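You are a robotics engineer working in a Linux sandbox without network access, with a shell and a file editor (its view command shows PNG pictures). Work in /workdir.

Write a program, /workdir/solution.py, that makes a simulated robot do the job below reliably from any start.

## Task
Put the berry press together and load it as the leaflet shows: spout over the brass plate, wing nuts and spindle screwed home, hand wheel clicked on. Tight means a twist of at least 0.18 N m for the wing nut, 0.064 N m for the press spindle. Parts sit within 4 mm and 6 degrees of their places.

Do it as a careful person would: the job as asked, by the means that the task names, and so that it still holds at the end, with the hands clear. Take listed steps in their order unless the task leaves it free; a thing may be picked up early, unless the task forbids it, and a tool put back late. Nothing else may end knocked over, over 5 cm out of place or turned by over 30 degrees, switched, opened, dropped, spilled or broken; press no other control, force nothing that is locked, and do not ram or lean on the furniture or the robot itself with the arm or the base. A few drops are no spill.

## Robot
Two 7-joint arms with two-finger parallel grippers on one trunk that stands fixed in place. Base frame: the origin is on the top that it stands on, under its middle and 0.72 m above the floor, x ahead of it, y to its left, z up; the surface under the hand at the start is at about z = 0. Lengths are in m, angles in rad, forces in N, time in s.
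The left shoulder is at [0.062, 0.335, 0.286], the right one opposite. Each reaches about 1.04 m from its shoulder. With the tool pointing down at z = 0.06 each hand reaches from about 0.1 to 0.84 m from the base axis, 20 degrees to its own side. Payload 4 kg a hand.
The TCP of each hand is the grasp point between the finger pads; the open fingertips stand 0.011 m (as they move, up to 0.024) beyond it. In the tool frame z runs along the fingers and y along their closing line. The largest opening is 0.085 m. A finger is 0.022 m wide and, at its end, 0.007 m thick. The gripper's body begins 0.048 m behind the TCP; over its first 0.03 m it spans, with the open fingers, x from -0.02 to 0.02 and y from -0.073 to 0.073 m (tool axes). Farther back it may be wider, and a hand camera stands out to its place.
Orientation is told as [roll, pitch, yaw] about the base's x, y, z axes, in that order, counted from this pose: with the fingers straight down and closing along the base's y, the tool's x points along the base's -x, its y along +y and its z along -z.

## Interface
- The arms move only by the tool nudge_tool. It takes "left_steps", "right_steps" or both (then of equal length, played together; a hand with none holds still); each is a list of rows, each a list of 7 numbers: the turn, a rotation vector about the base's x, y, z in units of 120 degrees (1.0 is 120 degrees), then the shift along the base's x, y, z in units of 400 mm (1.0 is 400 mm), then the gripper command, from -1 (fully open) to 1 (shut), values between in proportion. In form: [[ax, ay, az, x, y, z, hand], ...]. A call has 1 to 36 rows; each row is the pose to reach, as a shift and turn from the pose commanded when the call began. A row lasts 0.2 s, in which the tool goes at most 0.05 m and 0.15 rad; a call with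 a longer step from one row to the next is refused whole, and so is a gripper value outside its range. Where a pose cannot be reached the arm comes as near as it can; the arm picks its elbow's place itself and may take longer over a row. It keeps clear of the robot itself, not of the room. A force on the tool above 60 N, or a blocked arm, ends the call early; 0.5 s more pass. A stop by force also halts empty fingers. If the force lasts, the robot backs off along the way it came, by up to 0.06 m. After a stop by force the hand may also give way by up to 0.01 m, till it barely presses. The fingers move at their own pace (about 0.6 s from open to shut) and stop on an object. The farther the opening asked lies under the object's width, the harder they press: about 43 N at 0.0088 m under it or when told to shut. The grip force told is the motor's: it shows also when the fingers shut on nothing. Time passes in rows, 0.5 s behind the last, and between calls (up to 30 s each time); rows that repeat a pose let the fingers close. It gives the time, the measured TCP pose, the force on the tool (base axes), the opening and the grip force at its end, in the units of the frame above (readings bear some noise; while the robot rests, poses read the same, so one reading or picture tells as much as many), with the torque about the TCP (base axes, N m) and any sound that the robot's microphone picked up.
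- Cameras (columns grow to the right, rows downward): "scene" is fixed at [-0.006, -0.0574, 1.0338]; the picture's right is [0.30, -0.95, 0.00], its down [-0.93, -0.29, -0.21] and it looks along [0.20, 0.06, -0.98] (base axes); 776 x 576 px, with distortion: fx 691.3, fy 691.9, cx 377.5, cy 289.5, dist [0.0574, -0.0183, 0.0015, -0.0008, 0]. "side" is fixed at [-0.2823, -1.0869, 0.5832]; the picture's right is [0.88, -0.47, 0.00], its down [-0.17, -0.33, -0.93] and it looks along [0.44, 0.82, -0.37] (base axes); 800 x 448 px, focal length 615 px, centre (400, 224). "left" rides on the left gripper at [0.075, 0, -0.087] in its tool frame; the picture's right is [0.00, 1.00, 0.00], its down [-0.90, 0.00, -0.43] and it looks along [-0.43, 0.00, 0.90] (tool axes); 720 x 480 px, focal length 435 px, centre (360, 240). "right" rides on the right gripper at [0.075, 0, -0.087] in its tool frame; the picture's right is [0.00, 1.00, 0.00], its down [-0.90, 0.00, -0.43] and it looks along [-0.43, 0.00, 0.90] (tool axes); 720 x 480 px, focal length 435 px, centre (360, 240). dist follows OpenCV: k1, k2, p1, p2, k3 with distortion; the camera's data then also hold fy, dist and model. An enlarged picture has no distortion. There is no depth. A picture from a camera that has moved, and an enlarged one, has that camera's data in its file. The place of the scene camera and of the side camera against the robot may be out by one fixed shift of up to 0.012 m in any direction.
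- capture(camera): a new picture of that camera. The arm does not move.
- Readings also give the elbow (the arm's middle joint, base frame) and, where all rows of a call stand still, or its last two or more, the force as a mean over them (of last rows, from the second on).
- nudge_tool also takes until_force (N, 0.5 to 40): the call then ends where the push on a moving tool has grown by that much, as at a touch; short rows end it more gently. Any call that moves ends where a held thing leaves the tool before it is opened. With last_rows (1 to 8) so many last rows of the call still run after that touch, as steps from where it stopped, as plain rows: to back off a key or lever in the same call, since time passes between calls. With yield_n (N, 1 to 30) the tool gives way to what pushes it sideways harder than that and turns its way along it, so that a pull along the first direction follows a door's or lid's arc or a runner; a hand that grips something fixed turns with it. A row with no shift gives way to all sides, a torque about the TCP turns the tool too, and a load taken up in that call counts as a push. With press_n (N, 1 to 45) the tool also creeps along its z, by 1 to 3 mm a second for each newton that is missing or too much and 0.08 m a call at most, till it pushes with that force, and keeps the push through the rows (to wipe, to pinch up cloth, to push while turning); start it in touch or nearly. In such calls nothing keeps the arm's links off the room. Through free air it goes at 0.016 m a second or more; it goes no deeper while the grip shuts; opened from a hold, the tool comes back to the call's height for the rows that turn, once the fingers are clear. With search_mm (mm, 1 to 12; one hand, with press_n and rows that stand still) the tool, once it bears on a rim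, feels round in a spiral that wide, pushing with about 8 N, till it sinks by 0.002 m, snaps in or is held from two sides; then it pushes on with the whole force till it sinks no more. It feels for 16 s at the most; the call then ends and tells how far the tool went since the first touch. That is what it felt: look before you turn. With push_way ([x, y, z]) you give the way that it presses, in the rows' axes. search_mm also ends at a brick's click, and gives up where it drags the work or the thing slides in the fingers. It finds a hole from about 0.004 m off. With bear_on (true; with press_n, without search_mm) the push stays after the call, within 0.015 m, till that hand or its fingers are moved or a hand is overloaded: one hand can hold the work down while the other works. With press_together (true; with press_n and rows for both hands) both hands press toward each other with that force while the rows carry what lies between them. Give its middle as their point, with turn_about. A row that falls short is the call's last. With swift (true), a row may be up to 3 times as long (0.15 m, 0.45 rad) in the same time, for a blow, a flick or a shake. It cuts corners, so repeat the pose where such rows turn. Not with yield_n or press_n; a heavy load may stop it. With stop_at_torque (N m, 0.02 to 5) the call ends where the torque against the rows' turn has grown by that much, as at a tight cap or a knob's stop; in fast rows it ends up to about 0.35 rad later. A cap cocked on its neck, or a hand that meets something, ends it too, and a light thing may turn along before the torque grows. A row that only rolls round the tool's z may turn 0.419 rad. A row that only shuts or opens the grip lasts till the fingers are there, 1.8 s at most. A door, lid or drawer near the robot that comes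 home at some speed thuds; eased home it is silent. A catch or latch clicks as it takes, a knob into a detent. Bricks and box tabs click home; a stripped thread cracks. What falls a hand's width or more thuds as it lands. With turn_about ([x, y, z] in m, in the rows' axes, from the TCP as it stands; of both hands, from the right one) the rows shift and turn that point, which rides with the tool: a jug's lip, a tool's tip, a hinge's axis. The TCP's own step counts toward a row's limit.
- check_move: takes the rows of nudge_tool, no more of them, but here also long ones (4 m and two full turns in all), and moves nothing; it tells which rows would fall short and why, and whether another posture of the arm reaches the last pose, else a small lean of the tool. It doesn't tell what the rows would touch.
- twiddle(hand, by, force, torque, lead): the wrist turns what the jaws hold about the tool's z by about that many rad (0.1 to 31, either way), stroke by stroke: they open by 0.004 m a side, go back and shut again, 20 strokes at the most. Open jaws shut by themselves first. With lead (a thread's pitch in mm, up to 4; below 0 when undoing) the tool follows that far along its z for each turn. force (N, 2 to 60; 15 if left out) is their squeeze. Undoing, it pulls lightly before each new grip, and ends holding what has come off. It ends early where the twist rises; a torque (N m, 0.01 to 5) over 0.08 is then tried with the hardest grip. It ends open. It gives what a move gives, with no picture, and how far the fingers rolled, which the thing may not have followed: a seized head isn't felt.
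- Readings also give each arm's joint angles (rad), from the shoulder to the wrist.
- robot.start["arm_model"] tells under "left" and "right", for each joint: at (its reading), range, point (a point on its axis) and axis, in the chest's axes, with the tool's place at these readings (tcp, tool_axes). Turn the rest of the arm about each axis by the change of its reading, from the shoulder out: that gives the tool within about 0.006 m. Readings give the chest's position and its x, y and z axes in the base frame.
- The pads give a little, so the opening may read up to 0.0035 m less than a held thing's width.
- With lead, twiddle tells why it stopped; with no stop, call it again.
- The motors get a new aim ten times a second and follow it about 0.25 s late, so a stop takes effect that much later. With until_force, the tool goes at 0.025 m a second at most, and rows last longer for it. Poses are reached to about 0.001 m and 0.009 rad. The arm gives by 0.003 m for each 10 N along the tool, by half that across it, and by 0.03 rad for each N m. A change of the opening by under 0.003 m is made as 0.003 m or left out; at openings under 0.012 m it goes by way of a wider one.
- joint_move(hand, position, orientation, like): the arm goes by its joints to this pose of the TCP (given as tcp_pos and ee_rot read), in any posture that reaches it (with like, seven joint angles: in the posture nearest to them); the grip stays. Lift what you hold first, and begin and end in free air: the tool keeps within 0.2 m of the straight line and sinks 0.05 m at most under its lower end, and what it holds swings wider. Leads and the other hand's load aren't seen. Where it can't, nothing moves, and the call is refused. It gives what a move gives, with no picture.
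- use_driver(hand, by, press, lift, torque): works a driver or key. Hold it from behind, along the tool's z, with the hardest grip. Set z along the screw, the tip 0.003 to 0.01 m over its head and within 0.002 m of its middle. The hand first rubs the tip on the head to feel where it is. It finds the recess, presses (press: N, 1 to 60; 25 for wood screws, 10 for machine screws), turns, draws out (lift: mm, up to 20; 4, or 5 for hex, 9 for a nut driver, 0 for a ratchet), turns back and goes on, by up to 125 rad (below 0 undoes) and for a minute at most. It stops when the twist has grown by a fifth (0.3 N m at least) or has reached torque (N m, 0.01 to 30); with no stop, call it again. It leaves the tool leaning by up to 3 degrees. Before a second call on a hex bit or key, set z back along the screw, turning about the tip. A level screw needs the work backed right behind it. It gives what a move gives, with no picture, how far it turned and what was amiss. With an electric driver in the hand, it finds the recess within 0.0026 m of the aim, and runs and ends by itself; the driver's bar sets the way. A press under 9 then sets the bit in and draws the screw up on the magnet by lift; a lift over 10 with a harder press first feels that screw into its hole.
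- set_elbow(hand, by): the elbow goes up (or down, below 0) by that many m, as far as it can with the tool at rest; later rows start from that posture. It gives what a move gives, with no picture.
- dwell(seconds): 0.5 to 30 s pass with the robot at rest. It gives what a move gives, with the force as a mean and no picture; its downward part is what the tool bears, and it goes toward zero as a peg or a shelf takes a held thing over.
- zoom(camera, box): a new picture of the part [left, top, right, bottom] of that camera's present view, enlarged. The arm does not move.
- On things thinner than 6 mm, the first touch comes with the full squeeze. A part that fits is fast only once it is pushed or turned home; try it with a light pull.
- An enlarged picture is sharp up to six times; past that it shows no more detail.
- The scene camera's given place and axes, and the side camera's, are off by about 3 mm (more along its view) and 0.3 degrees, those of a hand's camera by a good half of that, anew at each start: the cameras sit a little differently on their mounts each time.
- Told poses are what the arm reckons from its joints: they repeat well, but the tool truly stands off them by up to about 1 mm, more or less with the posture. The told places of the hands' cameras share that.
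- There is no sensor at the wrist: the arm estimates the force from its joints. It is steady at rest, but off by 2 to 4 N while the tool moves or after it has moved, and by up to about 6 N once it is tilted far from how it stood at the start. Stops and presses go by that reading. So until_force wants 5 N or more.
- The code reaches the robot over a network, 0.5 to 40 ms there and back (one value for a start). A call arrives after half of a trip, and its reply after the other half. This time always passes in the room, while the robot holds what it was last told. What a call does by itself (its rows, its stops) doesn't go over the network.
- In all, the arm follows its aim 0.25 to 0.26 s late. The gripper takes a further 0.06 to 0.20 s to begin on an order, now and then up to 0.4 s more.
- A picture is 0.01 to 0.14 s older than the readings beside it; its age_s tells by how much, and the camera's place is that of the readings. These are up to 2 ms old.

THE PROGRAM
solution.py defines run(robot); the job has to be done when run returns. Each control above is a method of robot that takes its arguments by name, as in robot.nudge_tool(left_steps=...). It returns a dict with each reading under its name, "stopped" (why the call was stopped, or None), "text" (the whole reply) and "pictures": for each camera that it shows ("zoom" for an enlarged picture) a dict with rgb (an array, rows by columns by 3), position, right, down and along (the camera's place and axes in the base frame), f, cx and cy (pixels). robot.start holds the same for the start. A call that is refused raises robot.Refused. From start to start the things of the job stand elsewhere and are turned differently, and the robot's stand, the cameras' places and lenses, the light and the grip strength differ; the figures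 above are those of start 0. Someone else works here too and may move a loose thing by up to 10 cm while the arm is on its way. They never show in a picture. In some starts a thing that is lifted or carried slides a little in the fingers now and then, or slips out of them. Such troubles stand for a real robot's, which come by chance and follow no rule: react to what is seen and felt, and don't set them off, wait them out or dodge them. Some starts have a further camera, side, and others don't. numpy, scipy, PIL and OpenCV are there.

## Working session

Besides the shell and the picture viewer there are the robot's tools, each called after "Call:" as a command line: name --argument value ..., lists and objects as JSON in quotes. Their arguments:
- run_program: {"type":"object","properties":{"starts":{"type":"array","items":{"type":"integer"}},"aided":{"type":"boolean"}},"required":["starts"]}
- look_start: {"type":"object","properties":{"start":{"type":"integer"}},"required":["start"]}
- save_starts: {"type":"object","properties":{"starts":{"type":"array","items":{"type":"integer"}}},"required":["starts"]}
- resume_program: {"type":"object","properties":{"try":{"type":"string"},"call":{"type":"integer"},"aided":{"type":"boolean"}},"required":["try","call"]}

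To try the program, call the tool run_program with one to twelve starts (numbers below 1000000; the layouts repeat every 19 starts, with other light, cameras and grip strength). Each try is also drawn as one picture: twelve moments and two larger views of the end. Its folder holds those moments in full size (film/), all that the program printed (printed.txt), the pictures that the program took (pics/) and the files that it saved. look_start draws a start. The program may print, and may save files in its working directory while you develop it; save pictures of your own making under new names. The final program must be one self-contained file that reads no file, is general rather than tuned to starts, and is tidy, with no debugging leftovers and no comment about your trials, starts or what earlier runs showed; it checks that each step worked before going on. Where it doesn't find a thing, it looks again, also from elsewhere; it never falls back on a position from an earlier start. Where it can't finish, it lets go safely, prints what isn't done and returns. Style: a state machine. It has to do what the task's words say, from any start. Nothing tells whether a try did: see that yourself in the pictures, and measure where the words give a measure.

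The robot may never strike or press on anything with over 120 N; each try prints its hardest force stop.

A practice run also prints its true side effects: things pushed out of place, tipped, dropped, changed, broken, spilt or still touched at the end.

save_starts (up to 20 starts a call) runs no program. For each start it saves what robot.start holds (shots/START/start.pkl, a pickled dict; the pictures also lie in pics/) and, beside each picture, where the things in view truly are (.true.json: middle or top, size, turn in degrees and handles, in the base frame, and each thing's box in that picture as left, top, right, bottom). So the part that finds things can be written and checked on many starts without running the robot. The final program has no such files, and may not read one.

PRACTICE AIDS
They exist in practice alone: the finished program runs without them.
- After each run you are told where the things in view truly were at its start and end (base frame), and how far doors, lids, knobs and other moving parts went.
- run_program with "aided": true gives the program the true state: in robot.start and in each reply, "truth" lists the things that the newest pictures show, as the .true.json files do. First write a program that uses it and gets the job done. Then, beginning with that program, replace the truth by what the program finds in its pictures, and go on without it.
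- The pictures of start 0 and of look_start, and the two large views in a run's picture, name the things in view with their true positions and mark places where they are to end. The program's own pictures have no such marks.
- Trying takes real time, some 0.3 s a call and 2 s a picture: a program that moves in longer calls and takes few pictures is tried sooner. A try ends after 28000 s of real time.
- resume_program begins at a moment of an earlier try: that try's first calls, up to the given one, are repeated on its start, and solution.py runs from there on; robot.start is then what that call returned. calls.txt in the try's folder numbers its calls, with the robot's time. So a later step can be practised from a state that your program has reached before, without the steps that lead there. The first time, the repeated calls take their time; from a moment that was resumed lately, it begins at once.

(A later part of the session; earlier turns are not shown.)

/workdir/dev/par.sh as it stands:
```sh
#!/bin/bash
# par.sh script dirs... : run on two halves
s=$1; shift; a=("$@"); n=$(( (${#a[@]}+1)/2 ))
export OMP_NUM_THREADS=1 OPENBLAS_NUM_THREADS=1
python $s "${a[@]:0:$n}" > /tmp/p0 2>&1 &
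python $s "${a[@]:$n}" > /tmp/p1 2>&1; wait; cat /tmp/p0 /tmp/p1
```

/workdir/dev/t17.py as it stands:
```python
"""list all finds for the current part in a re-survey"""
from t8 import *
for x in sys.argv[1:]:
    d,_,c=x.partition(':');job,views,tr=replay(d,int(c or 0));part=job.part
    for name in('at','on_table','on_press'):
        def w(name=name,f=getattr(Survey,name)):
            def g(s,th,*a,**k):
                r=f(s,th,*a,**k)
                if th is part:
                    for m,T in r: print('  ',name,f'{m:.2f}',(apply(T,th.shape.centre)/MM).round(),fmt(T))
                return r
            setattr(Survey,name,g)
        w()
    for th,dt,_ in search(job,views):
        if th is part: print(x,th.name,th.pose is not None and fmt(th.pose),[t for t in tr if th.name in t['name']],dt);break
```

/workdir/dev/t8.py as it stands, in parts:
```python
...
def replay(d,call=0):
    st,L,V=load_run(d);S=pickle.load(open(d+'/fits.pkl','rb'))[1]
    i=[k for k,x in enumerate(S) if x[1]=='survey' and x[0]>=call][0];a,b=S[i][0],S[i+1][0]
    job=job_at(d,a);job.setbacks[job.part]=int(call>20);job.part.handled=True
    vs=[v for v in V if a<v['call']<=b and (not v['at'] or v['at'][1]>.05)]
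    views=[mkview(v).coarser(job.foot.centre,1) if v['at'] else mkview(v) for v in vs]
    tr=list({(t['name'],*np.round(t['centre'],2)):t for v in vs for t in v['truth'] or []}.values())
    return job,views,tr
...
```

```bash
cd /workdir/dev; grep -n "SURVEY" ../runs/023*/log.txt | sed 's/.*023_//' | awk '{print $1,$5,$6}' | tr '\n' ';'; echo; sed -i 's/^for x in sys.argv\[1:\]:/for x in sys.argv[1:2]:/' t17.py; ./par.sh t17.py ../runs/023_start5:310 ../runs/023_start13:210;  ./par.sh t17.py ../runs/023_start10:55 ../runs/023_start17:415
```

```text
start10/log.txt:3:[9 JUICE PAN;start10/log.txt:17:[57 JUICE PAN;start11/log.txt:2:[8 JUICE PAN;start11/log.txt:300:[432 WING NUT;start12/log.txt:2:[7 JUICE PAN;start12/log.txt:105:[174 BERRY POUCH;start13/log.txt:2:[7 JUICE PAN;start13/log.txt:134:[212 PRESS PLATE;start13/log.txt:146:[269 PRESS PLATE;start13/log.txt:158:[324 PRESS PLATE;start13/log.txt:171:[380 PRESS PLATE;start13/log.txt:184:[436 PRESS PLATE;start13/log.txt:196:[491 PRESS PLATE;start14/log.txt:3:[9 JUICE PAN;start14/log.txt:132:[212 PRESS PLATE;start14/log.txt:144:[267 PRESS PLATE;start14/log.txt:157:[323 PRESS PLATE;start14/log.txt:169:[378 PRESS PLATE;start14/log.txt:181:[433 PRESS PLATE;start14/log.txt:194:[489 PRESS PLATE;start15/log.txt:2:[8 JUICE PAN;start16/log.txt:3:[9 JUICE PAN;start16/log.txt:25:[64 JUICE PAN;start16/log.txt:118:[219 BERRY POUCH;start16/log.txt:332:[532 WING NUT;start16/log.txt:349:[593 WING NUT;start16/log.txt:358:[635 WING NUT;start16/log.txt:366:[676 WING NUT;start16/log.txt:375:[718 WING NUT;start16/log.txt:384:[760 WING NUT;start17/log.txt:2:[7 JUICE PAN;start17/log.txt:312:[417 WING NUT;start17/log.txt:320:[458 WING NUT;start17/log.txt:329:[500 WING NUT;start17/log.txt:338:[542 WING NUT;start17/log.txt:346:[583 WING NUT;start17/log.txt:355:[625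 WING NUT;start18/log.txt:2:[8 JUICE PAN;start4/log.txt:2:[8 JUICE PAN;start4/log.txt:25:[64 JUICE PAN;start4/log.txt:188:[304 PRESS PLATE;start4/log.txt:200:[357 PRESS PLATE;start4/log.txt:213:[411 PRESS PLATE;start4/log.txt:306:[569 WING NUT;start4/log.txt:324:[629 WING NUT;start4/log.txt:340:[687 WING NUT;start4/log.txt:471:[888 WING NUT;start4/log.txt:487:[948 WING NUT;start4/log.txt:504:[1008 WING NUT;start4/log.txt:520:[1066 WING NUT;start4/log.txt:536:[1124 WING NUT;start4/log.txt:553:[1186 WING NUT;start5/log.txt:2:[8 JUICE PAN;start5/log.txt:206:[313 WING NUT;start5/log.txt:214:[354 WING NUT;start5/log.txt:222:[395 WING NUT;start5/log.txt:231:[437 WING NUT;start5/log.txt:240:[479 WING NUT;start5/log.txt:248:[520 WING NUT;start9/log.txt:2:[7 JUICE PAN;start9/log.txt:195:[299 WING NUT;start9/log.txt:203:[340 WING NUT;start9/log.txt:211:[381 WING NUT;start9/log.txt:223:[434 WING NUT;start9/log.txt:231:[475 WING NUT;start9/log.txt:239:[516 WING NUT;
   on_press 0.21 [340. -53. 119.] [340.9 -60.4 124.9] tilt 125.1 yaw -77.7
   on_press 0.10 [431. -64.  30.] [431.7 -54.8  26.6] tilt 70.2 yaw 120.3
   on_press 0.13 [368. -61. 150.] [359.8 -58.1 154.9] tilt 118.4 yaw 32.4
   on_press 0.12 [316. -66.  82.] [317.  -56.6  81.1] tilt 83.8 yaw 7.0
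   on_press 0.09 [310. -74.  75.] [317.8 -74.8  70.6] tilt 59.1 yaw -115.5
   on_press 0.24 [340. -94.  59.] [330.3 -94.6  59.1] tilt 88.9 yaw -85.2
   at 0.08 [ 516. -353.    7.] [ 507.5 -356.6    8.6] tilt 98.9 yaw 109.9
   at 0.10 [ 360. -131.   95.] [ 352.5 -131.4   99.8] tilt 123.5 yaw 64.8
   on_table 0.10 [740. 628.   4.] [730.2 628.    2.7] tilt 79.5 yaw 73.3
   on_table 0.09 [740. 630.   1.] [731.2 630.7  -1.2] tilt 79.2 yaw -107.4
   on_table 0.19 [758. 562.  25.] [756.6 570.6  29.1] tilt 117.4 yaw 63.1
   on_table 0.19 [762. 569.  17.] [752.8 568.9  14.7] tilt 74.6 yaw -116.8
   on_table 0.17 [734. 221.  27.] [724.5 220.8  24.7] tilt 76.8 yaw -28.8
   on_table 0.12 [753. 222.  35.] [761.8 221.9  37.3] tilt 105.5 yaw 155.0
   on_table 0.12 [733. 512.  31.] [723.8 512.8  29.2] tilt 76.5 yaw -118.3
   on_table 0.13 [738. 522.  12.] [728.5 521.7  10.1] tilt 77.3 yaw -116.4
   on_table 0.10 [ 762. -342.    9.] [ 762.3 -332.3    8.2] tilt 87.3 yaw -9.5
   on_table 0.08 [ 764. -342.    2.] [ 764.4 -332.7    1.1] tilt 87.2 yaw 170.4
   on_table 0.09 [731. 318.  39.] [721.9 318.3  36.7] tilt 76.5 yaw -163.5
   on_table 0.10 [732. 318.  36.] [722.7 318.5  33.4] tilt 76.5 yaw -163.6
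   on_table 0.11 [755. 272.  33.] [755.  262.4  33.6] tilt 91.1 yaw -4.3
   on_table 0.10 [757. 269.  28.] [758.4 262.2  21.7] tilt 49.8 yaw 73.0
   on_table 0.12 [755. 171.  32.] [755.8 180.1  30. ] tilt 77.3 yaw -40.1
   on_table 0.15 [755. 220.  34.] [755.2 229.2  32.5] tilt 82.4 yaw 153.6
   on_table 0.09 [761.  16.  13.] [763.8  18.    3.7] tilt 19.1 yaw -86.8
   on_table 0.09 [761.   4.  13.] [759.    9.6  19.8] tilt 139.8 yaw 79.2
   on_table 0.12 [758. 419.  23.] [759.2 409.8  21.1] tilt 77.1 yaw 41.4
   on_table 0.12 [759. 419.  22.] [759.6 410.3  19.6] tilt 76.7 yaw -137.8
   on_table 0.15 [753. 367.  34.] [762.2 366.2  36.6] tilt 105.3 yaw 31.6
   on_table 0.12 [755. 368.  35.] [755.  358.9  32.9] tilt 79.5 yaw -146.7
../runs/023_start5:310 wing nut [330.3 -94.6  59.1] tilt 88.9 yaw -85.2 [{'name': 'wing nut', 'centre': [0.526, -0.342, 0.007], 'size': [0.036, 0.016, 0.019], 'yaw': 71.0, 'tilt': 122, 'foot_top_z': [-0.005, 0.019]}, {'name': 'wing nut', 'centre': [0.443, -0.276, 0.02], 'size': [0.036, 0.016, 0.019], 'yaw': -166.0, 'tilt': 0, 'foot_top_z': [0.01, 0.029]}] 21.232080459594727
   on_press 0.42 [402. -89.  86.] [409.2 -87.5  76.5] tilt 35.9 yaw -54.3
   on_press 0.35 [ 425. -135.   43.] [ 424.  -122.9   45.8] tilt 103.1 yaw 16.1
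   at 0.38 [394. -92.  82.] [389.  -93.7  71.5] tilt 23.9 yaw 88.0
   on_table 0.25 [739. 337.  50.] [750.9 336.7  53.6] tilt 106.1 yaw 138.6
   on_table 0.08 [728. 323.   2.] [739.3 323.3   4.5] tilt 103.4 yaw -102.7
   on_table 0.09 [ 736. -496.   71.] [ 747.3 -496.    74.9] tilt 106.3 yaw -117.6
   on_table 0.14 [ 730. -502.   54.] [ 718.6 -502.    50.8] tilt 77.1 yaw -76.1
   on_table 0.15 [ 737. -456.   67.] [ 748.8 -455.7   70.1] tilt 106.3 yaw -158.1
   on_table 0.15 [ 737. -456.   67.] [ 748.7 -455.6   70.3] tilt 106.3 yaw -78.0
   on_table 0.36 [ 770. -304.   28.] [ 758.3 -304.4   24.5] tilt 74.1 yaw -106.2
   on_table 0.19 [ 741. -304.   55.] [ 752.3 -304.    58. ] tilt 106.3 yaw -81.5
   on_table 0.19 [760. 504.  44.] [760.1 492.5  39.1] tilt 66.5 yaw -157.7
   on_table 0.07 [712. 467.  64.] [723.7 466.5  66.8] tilt 101.8 yaw -108.9
   on_table 0.32 [ 768. -169.   36.] [ 756.1 -169.4   32.6] tilt 74.1 yaw 103.6
   on_table 0.15 [ 740. -165.   59.] [ 751.5 -164.9   62.1] tilt 106.4 yaw -78.1
../runs/023_start13:210 press plate [389.  -93.7  71.5] tilt 23.9 yaw 88.0 [{'name': 'press plate', 'centre': [0.253, -0.383, 0.022], 'size': [0.058, 0.058, 0.024], 'yaw': 59.0, 'tilt': 0, 'foot_top_z': [0.01, 0.034]}] 16.009137630462646
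   on_press 0.12 [213.  83.  51.] [201.2  70.6  55.4] tilt 106.3 yaw 10.1
   on_press 0.14 [248. -57.  69.] [261.3 -46.8  72.3] tilt 75.2 yaw -70.2
   on_press 0.07 [359. -72.  76.] [367.6 -87.1  78.2] tilt 78.9 yaw -134.0
   on_press 0.13 [215. -41.  72.] [230.2 -32.9  75.9] tilt 72.0 yaw -76.6
   at 0.06 [366. 247.   5.] [354.9 241.   -6.6] tilt 11.2 yaw 130.3
   at 0.15 [324. -34.   7.] [314.2 -26.5  -4.9] tilt 1.5 yaw 55.8
   on_table 0.31 [ 737. -100.   53.] [727.9 -92.   40.8] tilt 73.8 yaw -76.4
   on_table 0.25 [ 753. -151.   70.] [ 761.2 -149.    85.1] tilt 105.6 yaw -93.1
   on_table 0.43 [731.  25.  74.] [721.6  35.9  64.1] tilt 73.6 yaw -66.7
   on_table 0.14 [765. -18.  42.] [773.3 -19.   57.2] tilt 106.1 yaw -88.9
   on_table 0.23 [ 740. -671.   47.] [ 750.1 -658.9   53.4] tilt 102.8 yaw -120.9
   on_table 0.21 [ 736. -634.   59.] [ 750.1 -626.1   52.5] tilt 103.2 yaw 100.6
   on_table 0.23 [757. 218.  61.] [764.6 219.   76.1] tilt 105.9 yaw -91.3
   on_table 0.25 [757. 202.  70.] [770.  190.6  68.8] tilt 106.3 yaw 53.9
   on_table 0.28 [ 758. -320.   63.] [ 765.9 -319.1   78.4] tilt 106.0 yaw -91.1
   on_table 0.27 [ 758. -362.   61.] [ 769.8 -374.2   65.5] tilt 106.0 yaw -12.4
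../runs/023_start10:55 juice pan [721.6  35.9  64.1] tilt 73.6 yaw -66.7 [{'name': 'juice pan', 'centre': [0.331, 0.262, 0.022], 'size': [0.102, 0.127, 0.024], 'yaw': -26.0, 'tilt': 0, 'foot_top_z': [0.01, 0.034]}] 10.8301420211792
   on_press 0.08 [356. -80. 115.] [357.7 -71.8 110.2] tilt 61.2 yaw -176.0
   on_press 0.30 [ 324. -117.  130.] [ 325.1 -114.1  121.6] tilt 20.6 yaw 145.1
   on_press 0.27 [ 324. -117.  130.] [ 324.9 -114.1  121.4] tilt 20.1 yaw -35.3
   on_press 0.21 [335. -29.  88.] [337.4 -30.   97.2] tilt 167.2 yaw 157.6
   on_press 0.20 [ 346. -117.  160.] [ 336.3 -116.7  161.6] tilt 97.4 yaw -102.1
   on_press 0.18 [ 346. -117.  160.] [ 336.3 -116.7  161.6] tilt 97.2 yaw 78.2
   on_press 0.15 [414. -48.  51.] [422.3 -48.1  54.9] tilt 113.0 yaw 133.3
   on_press 0.14 [414. -48.  51.] [422.3 -48.4  54.8] tilt 113.4 yaw -45.9
   at 0.03 [341.  18. 131.] [338.5  10.1 126.3] tilt 58.6 yaw 107.1
   on_table 0.13 [ 389. -406.   19.] [ 392.1 -400.8   11. ] tilt 36.9 yaw -129.7
   on_table 0.11 [ 389. -406.   14.] [ 388.9 -407.8    4.5] tilt 12.0 yaw -179.3
../runs/023_start17:415 wing nut False [{'name': 'wing nut', 'centre': [0.323, -0.119, 0.133], 'size': [0.036, 0.016, 0.019], 'yaw': 145.0, 'tilt': 0, 'foot_top_z': [0.124, 0.143]}, {'name': 'wing nut', 'centre': [0.389, -0.404, 0.02], 'size': [0.036, 0.016, 0.019], 'yaw': -130.0, 'tilt': 0, 'foot_top_z': [0.01, 0.029]}] 17.662216663360596
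```

```bash
cd /workdir/dev; cat > t19.py <<'E'
from t8 import *
d,_,c=sys.argv[1].partition(':');job,views,tr=replay(d,int(c or 0))
ims=[cv2.resize(v.picture.rgb[:,:,::-1],(480,320),interpolation=cv2.INTER_AREA) for v in views]
ims+=[ims[0]*0]*(-len(ims)%4)
cv2.imwrite('../view/a.png',np.vstack([np.hstack(ims[i:i+4]) for i in range(0,len(ims),4)]))
E
python t19.py ../runs/023_start5:310
```

```text
(no output)
```

View /workdir/view/a.png

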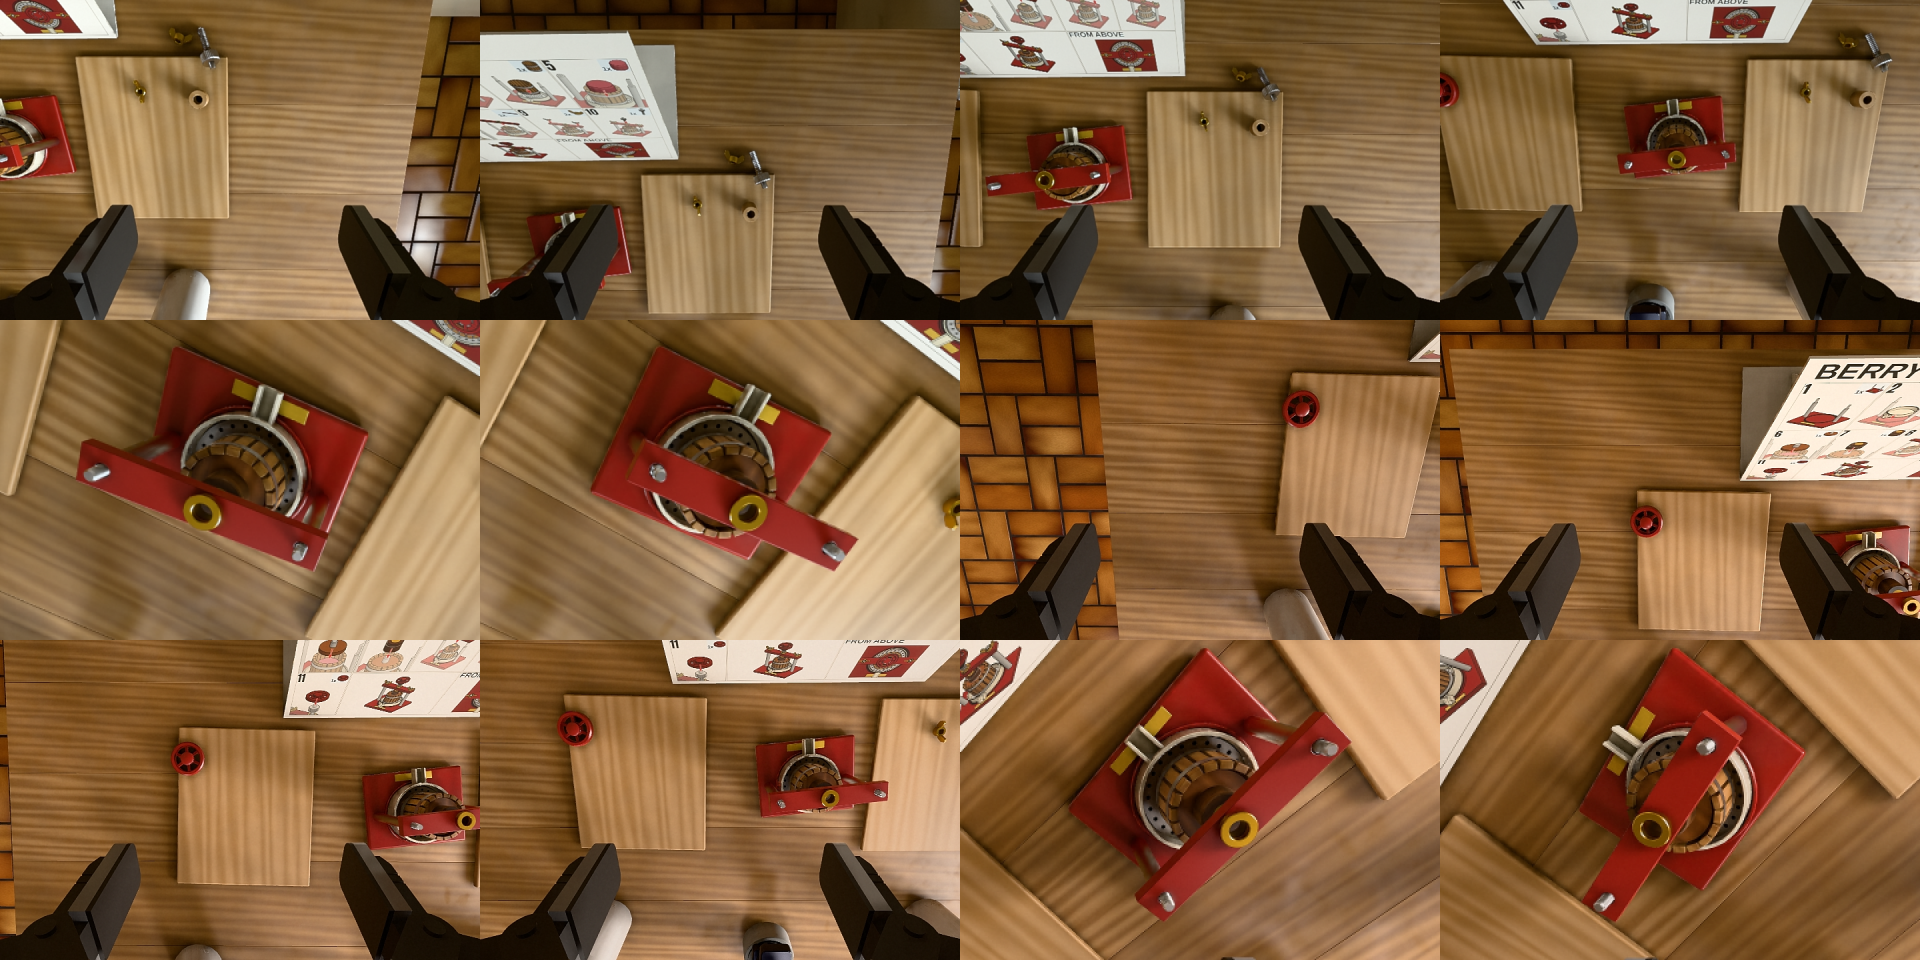

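```bash
cd /workdir/runs; f(){ awk -v a=$2 -v b=$3 '{if(match($0,/^\[[0-9]+/)){n=substr($0,2,RLENGTH-1)+0}; if(n>=a&&n<=b)print}' 023_start$1/log.txt | cut -c1-${4:-210}; }; echo 9; f 9 280 296; echo 15; f 15 378 430; echo 18; f 18 305 375
```

```text
9
[281 t364 cpu79] NEXT_PART WING NUT right
[281 t364 cpu79] AIM WING NUT right
   fit71 measure_press press foot s 0.63 d [-0.5  0.1 -2.7] r [ 0.  0. -0.] at [237.7 -33.6  -2.7] tilt 0.0 yaw -22.7 err [-0.  -0.1 -3.3] ttilt 0
[286 t368 cpu79] LOCATE WING NUT right
   fit72 locate wing nut s 0.81 d [ 1.4  0.1 -0.7] r [-140.2   -0.6 -112.8] at [ 499.4 -305.     6.8] tilt 48.8 yaw -11.9 err [-0.4  0.   0.1] ttilt 49
[291 t374 cpu80] PICK WING NUT right
[291 t374 cpu80] SHOVE WING NUT right
    # 294 nudge_tool right {'until_force': 6} [] z 33.7 F [-0.5 -0.9  2.9] M [ 0.17 -0.05  0.13] gap 0.0 grip 30.1 q7 0.405
    # 295 nudge_tool right {'until_force': 8} [] z 34.2 F [-0.9 -0.7  1.2] M [-0.03 -0.14 -0.01] gap 0.0 grip 32.1 q7 0.34
  [295] SETBACK in shove wing nut: the wing nut had to be pushed into the open
[295 t384 cpu81] RECOVER WING NUT right
    # 296 nudge_tool right {} [] z 34.1 F [0.1 0.  0.5] M [-0.02  0.03  0.04] gap 12.0 grip 0.3 q7 0.34
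15
[380 t505 cpu73] NEXT_PART WING NUT right
[380 t505 cpu73] AIM WING NUT right
   fit83 measure_press press foot s 0.70 d [-0.1 -0.5 -2.2] r [ 0.  0. -0.] at [379.8 -39.6  -2.2] tilt 0.0 yaw -79.9 err [-0.1  0.2 -2.7] ttilt 0
[385 t510 cpu74] LOCATE WING NUT right
   fit84 locate wing nut s 0.80 d [ 1.8 -0.1  2.1] r [-9.8  6.4 -4.3] at [ 388.5 -179.4    9.9] tilt 0.3 yaw 176.5 err [ 0.5 -0.3 -0.6] ttilt 0
[390 t514 cpu75] PICK WING NUT right
   take right w 35.8 cost 1.80 final False lean 45 worldlean 45 q [-1.1   1.74 -1.64  2.23  1.34  1.01  0.47]
   fit85 take wing nut s 0.83 d [-0.2 -0.   0. ] r [ 0.  0. -0.] at [ 388.3 -179.3    9.9] tilt 0.3 yaw 176.5 err [ 0.3 -0.3 -0.6] ttilt 0
    # 394 nudge_tool right {'until_force': 8} [] z 35.1 F [-0.6 -0.3  1.3] M [-0.27 -0.24  0.11] gap 48.3 grip 0.0 q7 0.401
    # 395 nudge_tool right {} [] z 35.0 F [-0.9 -0.2  1.3] M [-0.26 -0.28  0.1 ] gap 35.8 grip 36.7 q7 0.4
   fit86 _see_held wing nut s 0.80 d [-0.1  0.   0.8] r [-0. -0.  0.] at [ 388.7 -179.4    9.2] tilt 0.4 yaw 176.4 err [ 0.8 -0.3 -1.3] ttilt 0
   fit87 _see_held wing nut s 0.81 d [-0.1 -0.   0.8] r [-0.9 -0.3 -0.2] at [ 388.8 -179.5    9.3] tilt 1.0 yaw 176.5 err [ 0.7 -0.3 -1.2] ttilt 0
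    # 397 nudge_tool right {'until_force': 10} [] z 59.5 F [-0.6 -0.3 -2.4] M [ 0.17 -0.36  0.07] gap 35.8 grip 37.1 q7 0.38
[397 t526 cpu76] HAND_OVER WING NUT right
  [397] SETBACK in hand_over wing nut: the hands find no way to pass the wing nut
[397 t526 cpu76] RECOVER WING NUT right
[397 t526 cpu76] PUT_DOWN WING NUT right
    # 400 nudge_tool right {'until_force': 6} ['stopped in row 9 (right hand): FORCE'] z 34.8 F [-0.4 -0.5  0.2] M [-0.02 -0.22  0.1 ] gap 35.8 grip 37.0 q7 0.682
    # 401 nudge_tool right {} [] z 34.7 F [-0.6 -0.4 -0.5] M [ 0.03 -0.21  0.09] gap 47.7 grip 0.1 q7 0.682
[401 t530 cpu76] RECOVER WING NUT right
    # 405 joint_move right {} [] z 380.0 F [-1.4 -0.2 -0.8] M [-0.11 -0.12  0.04] gap 47.7 grip 0.0 q7 0.03
[405 t541 cpu77] NEXT_PART WING NUT right
[405 t541 cpu77] AIM WING NUT right
   fit88 measure_press press foot s 0.61 d [ 0.1 -0.2 -1.3] r [0.  0.  0.3] at [379.8 -39.8  -1.3] tilt 0.0 yaw -79.6 err [-0.1 -0.1 -1.9] ttilt 0
[410 t546 cpu77] LOCATE WING NUT right
   fit89 locate wing nut s 0.75 d [0.1 0.1 0.2] r [-0.7  0.2 -0.1] at [ 440.9 -228.1   10.2] tilt 0.4 yaw 176.3 err [-0.1 -0.  -0.3] ttilt 0
[415 t552 cpu78] PICK WING NUT right
   take right w 16 cost 0.45 final True lean 0 worldlean 0 q [ 0.24  0.56 -0.03  2.    0.03  0.58 -0.36]
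   fit90 take wing nut s 0.79 d [-0.1 -0.1  0. ] r [-0.  0.  0.] at [ 441.  -228.    10.1] tilt 0.4 yaw 176.3 err [ 0.1  0.1 -0.4] ttilt 0
    # 419 nudge_tool right {'until_force': 8} [] z 39.2 F [-0.2  0.1 -0.2] M [0.01 0.02 0.03] gap 27.5 grip 0.1 q7 -0.37
    # 420 nudge_tool right {} [] z 39.1 F [-0.1  0.1  0.2] M [0.   0.05 0.04] gap 16.0 grip 34.3 q7 -0.37
   fit91 _see_held wing nut s 0.62 d [-0.  0.  1.] r [ 0. -0.  0.] at [ 440.8 -228.5    9.4] tilt 0.6 yaw 176.1 err [-0.2 -0.4 -1.1] ttilt 0
   fit92 _see_held wing nut s 0.64 d [-0.  -0.1  1.4] r [ 0.7 -0.8 -0.6] at [ 440.4 -228.3    9. ] tilt 0.9 yaw 176.2 err [-0.5 -0.3 -1.5] ttilt 0
    # 422 nudge_tool right {'until_force': 10} [] z 64.5 F [-0.8 -1.2 -0.6] M [ 0.08 -0.1  -0.18] gap 16.0 grip 34.5 q7 -0.368
[422 t560 cpu79] CARRY WING NUT right
   fit93 _see_held wing nut s 0.74 d [-0.1 -0.   0.9] r [ 0. -0.  0.] at [ 393.1 -107.7  149.9] tilt 0.2 yaw -4.7 err [ 0.   0.3 -0.6] ttilt 0
   fit94 _see_held wing nut s 0.75 d [-0.1 -0.   1.3] r [ 0.3 -0.6 -0.1] at [ 393.4 -107.8  149.6] tilt 0.7 yaw -4.8 err [ 0.3  0.2 -0.9] ttilt 0
    # 427 nudge_tool right {} [] z 179.3 F [ 0.4 -1.3  0.6] M [0.17 0.07 0.01] gap 16.0 grip 34.2 q7 2.084
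   fit95 check_press press foot s 0.67 d [0.2 0.6 0. ] r [ 0.   0.  -0.6] at [380.  -39.3   0. ] tilt 0.0 yaw -80.2 err [ 0.1  0.5 -0.6] ttilt 0
[428 t570 cpu80] LOWER WING NUT right
    # 429 nudge_tool right {'until_force': 6} ['stopped in row 9 (right hand): FORCE'] z 160.9 F [-1.4 -0.9 -0.7] M [ 0.08 -0.21  0.07] gap 16.0 grip 33.8 q7 2.058
[429 t573 cpu80] START_THREAD WING NUT right
    # 430 nudge_tool right {'press_n': 3} [] z 160.2 F [-0.7 -0.9  1.7] M [ 0.07 -0.01 -0.07] gap 16.0 grip 33.8 q7 -0.342
    # 431 nudge_tool right {'press_n': 3} [] z 159.8 F [ 0.  -1.6  3.9] M [ 0.11  0.04 -0.02] gap 16.0 grip 34.3 q7 -2.035
    # 432 nudge_tool right {} [] z 158.4 F [ 0.7 -0.9  1.4] M [-0.04  0.05 -0.07] gap 45.4 grip 0.0 q7 -2.028
18
[307 t388 cpu74] NEXT_PART WING NUT right
[307 t388 cpu74] AIM WING NUT right
   fit77 measure_press press foot s 0.62 d [ 0.7 -0.1 -0.3] r [ 0.   0.  -0.1] at [254.1  56.6  -0.3] tilt 0.0 yaw -113.4 err [ 0.7 -0.6 -0.9] ttilt 0
[312 t392 cpu75] LOCATE WING NUT right
   fit78 locate wing nut s 0.71 d [1.2 0.6 0.9] r [-38.2 151.6  87. ] at [ 431.9 -330.    12.1] tilt 122.7 yaw -164.8 err [-0.   0.3 -0. ] ttilt 122
[317 t398 cpu76] PICK WING NUT right
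   take right w 35.8 cost 1.85 final False lean 120 worldlean 3 q [ 0.2   0.59  0.38  2.06 -0.46  0.6  -0.79]
   fit79 take wing nut s 0.79 d [ 0.  -0.1  0. ] r [0. 0. 0.] at [ 431.9 -330.1   12.1] tilt 122.7 yaw -164.8 err [-0.   0.2 -0. ] ttilt 122
    # 321 nudge_tool right {'until_force': 8} [] z 23.7 F [1.1 0.2 1. ] M [ 0.11  0.18 -0.01] gap 48.4 grip 0.0 q7 -0.744
    # 322 nudge_tool right {} [] z 23.8 F [1.1 0.2 1. ] M [0.09 0.18 0.  ] gap 36.0 grip 42.5 q7 -0.745
   fit80 _see_held wing nut s 0.59 d [0.4 0.  1.1] r [-0. -0. -0.] at [ 431.9 -329.7   10.9] tilt 122.7 yaw -165.0 err [-0.1 -0.4 -1.3] ttilt 122
   fit81 _see_held wing nut s 0.64 d [0.1 0.  0.6] r [-10.5  -3.3  -1. ] at [ 431.7 -330.2   11.9] tilt 126.2 yaw -157.2 err [-0.  -0.5 -0.7] ttilt 122
    # 324 nudge_tool right {'until_force': 10} [] z 49.2 F [ 0.5  1.  -0.1] M [-0.14  0.14 -0.06] gap 36.0 grip 43.5 q7 -0.785
[324 t410 cpu76] HAND_OVER WING NUT right
   fit82 _see_held wing nut s 0.64 d [0.4 0.  0.9] r [-0. -0. -0.] at [ 439.9 -157.1   64.6] tilt 60.0 yaw 0.1 err [-0.1  0.1 -0.6] ttilt 59
   fit83 _see_held wing nut s 0.72 d [0.6 0.1 0.9] r [ 5.7  2.4 -1. ] at [ 440.  -156.8   64.3] tilt 57.5 yaw 3.4 err [-0.   0.2 -0.6] ttilt 59
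   fit84 hand_over wing nut s 0.79 d [-0.1 -0.1 -0.3] r [-1.6 -4.8 -2.9] at [ 439.9 -157.5   65.4] tilt 59.1 yaw 0.4 err [-0.1 -0.4  0.3] ttilt 59
   take left w 16 cost 0.20 final True lean 0 worldlean 59 q [-0.25  1.32 -1.13  1.94 -0.79 -0.06  0.66]
   fit85 take wing nut s 0.80 d [-0.1 -0.3  0. ] r [-0. -0.  0.] at [ 440.2 -157.6   65.2] tilt 59.1 yaw 0.4 err [ 0.2 -0.4  0.1] ttilt 59
    # 336 nudge_tool left {'until_force': 8} [] z 78.8 F [-2.2 -1.2  1.1] M [0.57 0.13 0.17] gap 27.6 grip 0.0 q7 0.661
    # 337 nudge_tool left {} [] z 78.6 F [-2.2 -1.5  1.1] M [0.64 0.15 0.16] gap 16.0 grip 31.5 q7 0.663
   fit86 _see_held wing nut s 0.68 d [-0.4 -0.1  2.5] r [-0.  0.  0.] at [ 438.1 -159.7   63.9] tilt 58.9 yaw 0.5 err [-2.  -2.6 -1.2] ttilt 59
   fit87 _see_held wing nut s 0.73 d [-0.4 -0.1  2. ] r [-0.1 -0.7  0.9] at [ 438.2 -159.5   64.2] tilt 59.5 yaw -0.4 err [-1.7 -2.3 -1. ] ttilt 59
    # 339 nudge_tool right {} [] z 81.7 F [ 3.  -1.5 -0.2] M [0.39 0.48 0.32] gap 47.6 grip 0.0 q7 2.56
   fit88 _see_held wing nut s 0.77 d [-0.4 -0.1  0.1] r [-0.  0.  0.] at [ 439.4 -158.1   65.1] tilt 59.0 yaw 0.5 err [-0.6 -1.  -1. ] ttilt 59
   fit89 _see_held wing nut s 0.78 d [-0.4 -0.1  0.3] r [-0.4 -0.5  0.2] at [ 439.3 -158.3   65.1] tilt 59.4 yaw 0.1 err [-0.7 -1.1 -1.1] ttilt 59
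[343 t438 cpu78] CARRY WING NUT left
  [343] SETBACK in carry wing nut: the left arm finds no way to bring the wing nut to the press
[343 t438 cpu78] RECOVER WING NUT left
[343 t438 cpu78] PUT_DOWN WING NUT left
    # 346 nudge_tool left {'until_force': 6} ['stopped in row 9 (left hand): FORCE'] z 35.1 F [-0.4 -0.1  1. ] M [ 0.04 -0.11 -0.16] gap 16.0 grip 32.1 q7 0.087
    # 347 nudge_tool left {} [] z 35.0 F [-0.3  0.   0.7] M [ 0.01 -0.13 -0.17] gap 28.0 grip 0.1 q7 0.087
[347 t446 cpu78] RECOVER WING NUT left
    # 351 joint_move left {} [] z 380.2 F [-0.2 -0.8 -1. ] M [ 0.21 -0.14 -0.05] gap 28.0 grip 0.1 q7 0.044
[351 t454 cpu78] NEXT_PART WING NUT left
[351 t454 cpu78] AIM WING NUT left
   fit90 measure_press press foot s 0.67 d [-0.6  0.4 -0.1] r [0. 0. 0.] at [253.6  57.   -0.1] tilt 0.0 yaw -113.4 err [ 0.2 -0.3 -0.7] ttilt 0
[356 t460 cpu79] LOCATE WING NUT right
   fit91 locate wing nut s 0.74 d [-0.1  0.5 -1. ] r [-0.6  0.6 -0. ] at [ 440.5 -103.7    9.9] tilt 0.6 yaw -44.7 err [ 0.6 -0.6 -0.6] ttilt 0
[361 t464 cpu80] PICK WING NUT right
   take right w 35.8 cost 0.70 final True lean 0 worldlean 1 q [ 0.19  0.71 -0.53  1.82  0.5   0.76 -0.2 ]
   fit92 take wing nut s 0.82 d [ 0.2 -0.1  0. ] r [-0.  0. -0.] at [ 440.7 -103.8    9.9] tilt 0.6 yaw -44.7 err [ 0.8 -0.7 -0.6] ttilt 0
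    # 365 nudge_tool right {'until_force': 8} [] z 40.3 F [ 0.7  1.5 -0.3] M [-0.12  0.29  0.05] gap 47.6 grip 0.0 q7 -0.232
    # 366 nudge_tool right {} [] z 40.3 F [ 0.7  1.4 -0.2] M [-0.11  0.28  0.06] gap 36.0 grip 42.9 q7 -0.234
   fit93 _see_held wing nut s 0.72 d [ 0.  -0.   1.9] r [-0.  0.  0.] at [ 439.9 -104.1    8.6] tilt 0.5 yaw -45.0 err [-0.1 -1.1 -1.9] ttilt 0
   fit94 _see_held wing nut s 0.72 d [ 0.  -0.1  1.5] r [-1.2 -0.  -0.5] at [ 440.1 -104.     9. ] tilt 0.9 yaw -43.9 err [ 0.  -0.9 -1.5] ttilt 0
    # 368 nudge_tool right {'until_force': 10} [] z 65.9 F [ 0.7  1.9 -0.7] M [-0.26  0.18 -0.05] gap 36.0 grip 43.3 q7 -0.204
[368 t473 cpu81] CARRY WING NUT right
   fit95 _see_held wing nut s 0.78 d [ 0.  -0.   2.3] r [-0.  0.  0.] at [282.4 120.6 148.1] tilt 0.3 yaw 111.3 err [ 1.4  0.6 -1.4] ttilt 1
   fit96 _see_held wing nut s 0.80 d [ 0.  -0.   2.4] r [-0.2  0.2 -0.5] at [282.4 120.6 148.1] tilt 0.5 yaw 111.8 err [ 1.4  0.6 -1.4] ttilt 1
    # 372 nudge_tool right {} [] z 181.4 F [ 0.5  1.  -0.1] M [-0.01  0.05 -0.07] gap 36.0 grip 42.8 q7 1.724
   fit97 check_press press foot s 0.63 d [-0.6 -0.9  0. ] r [ 0.   0.  -0.4] at [253.  56.   0.] tilt 0.0 yaw -113.8 err [-0.4 -1.2 -0.6] ttilt 0
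[373 t481 cpu81] LOWER WING NUT right
    # 374 nudge_tool right {'until_force': 6} ['stopped in row 10 (right hand): FORCE'] z 161.6 F [0.8 0.6 0.9] M [-0.02  0.06  0.06] gap 36.0 grip 42.9 q7 1.707
[374 t484 cpu81] START_THREAD WING NUT right
    # 375 nudge_tool right {'press_n': 3} [] z 161.3 F [-1.1 -0.6  3.2] M [-0.08 -0.01  0.02] gap 36.0 grip 44.0 q7 -0.648
    # 376 nudge_tool right {'press_n': 3} [] z 160.7 F [1.  1.7 2.2] M [ 0.04 -0.13 -0.04] gap 36.0 grip 43.0 q7 -2.288
    # 377 nudge_tool right {} [] z 159.2 F [ 0.6  1.2 -0.6] M [-0.03  0.13 -0.06] gap 45.6 grip 0.0 q7 -2.285
```

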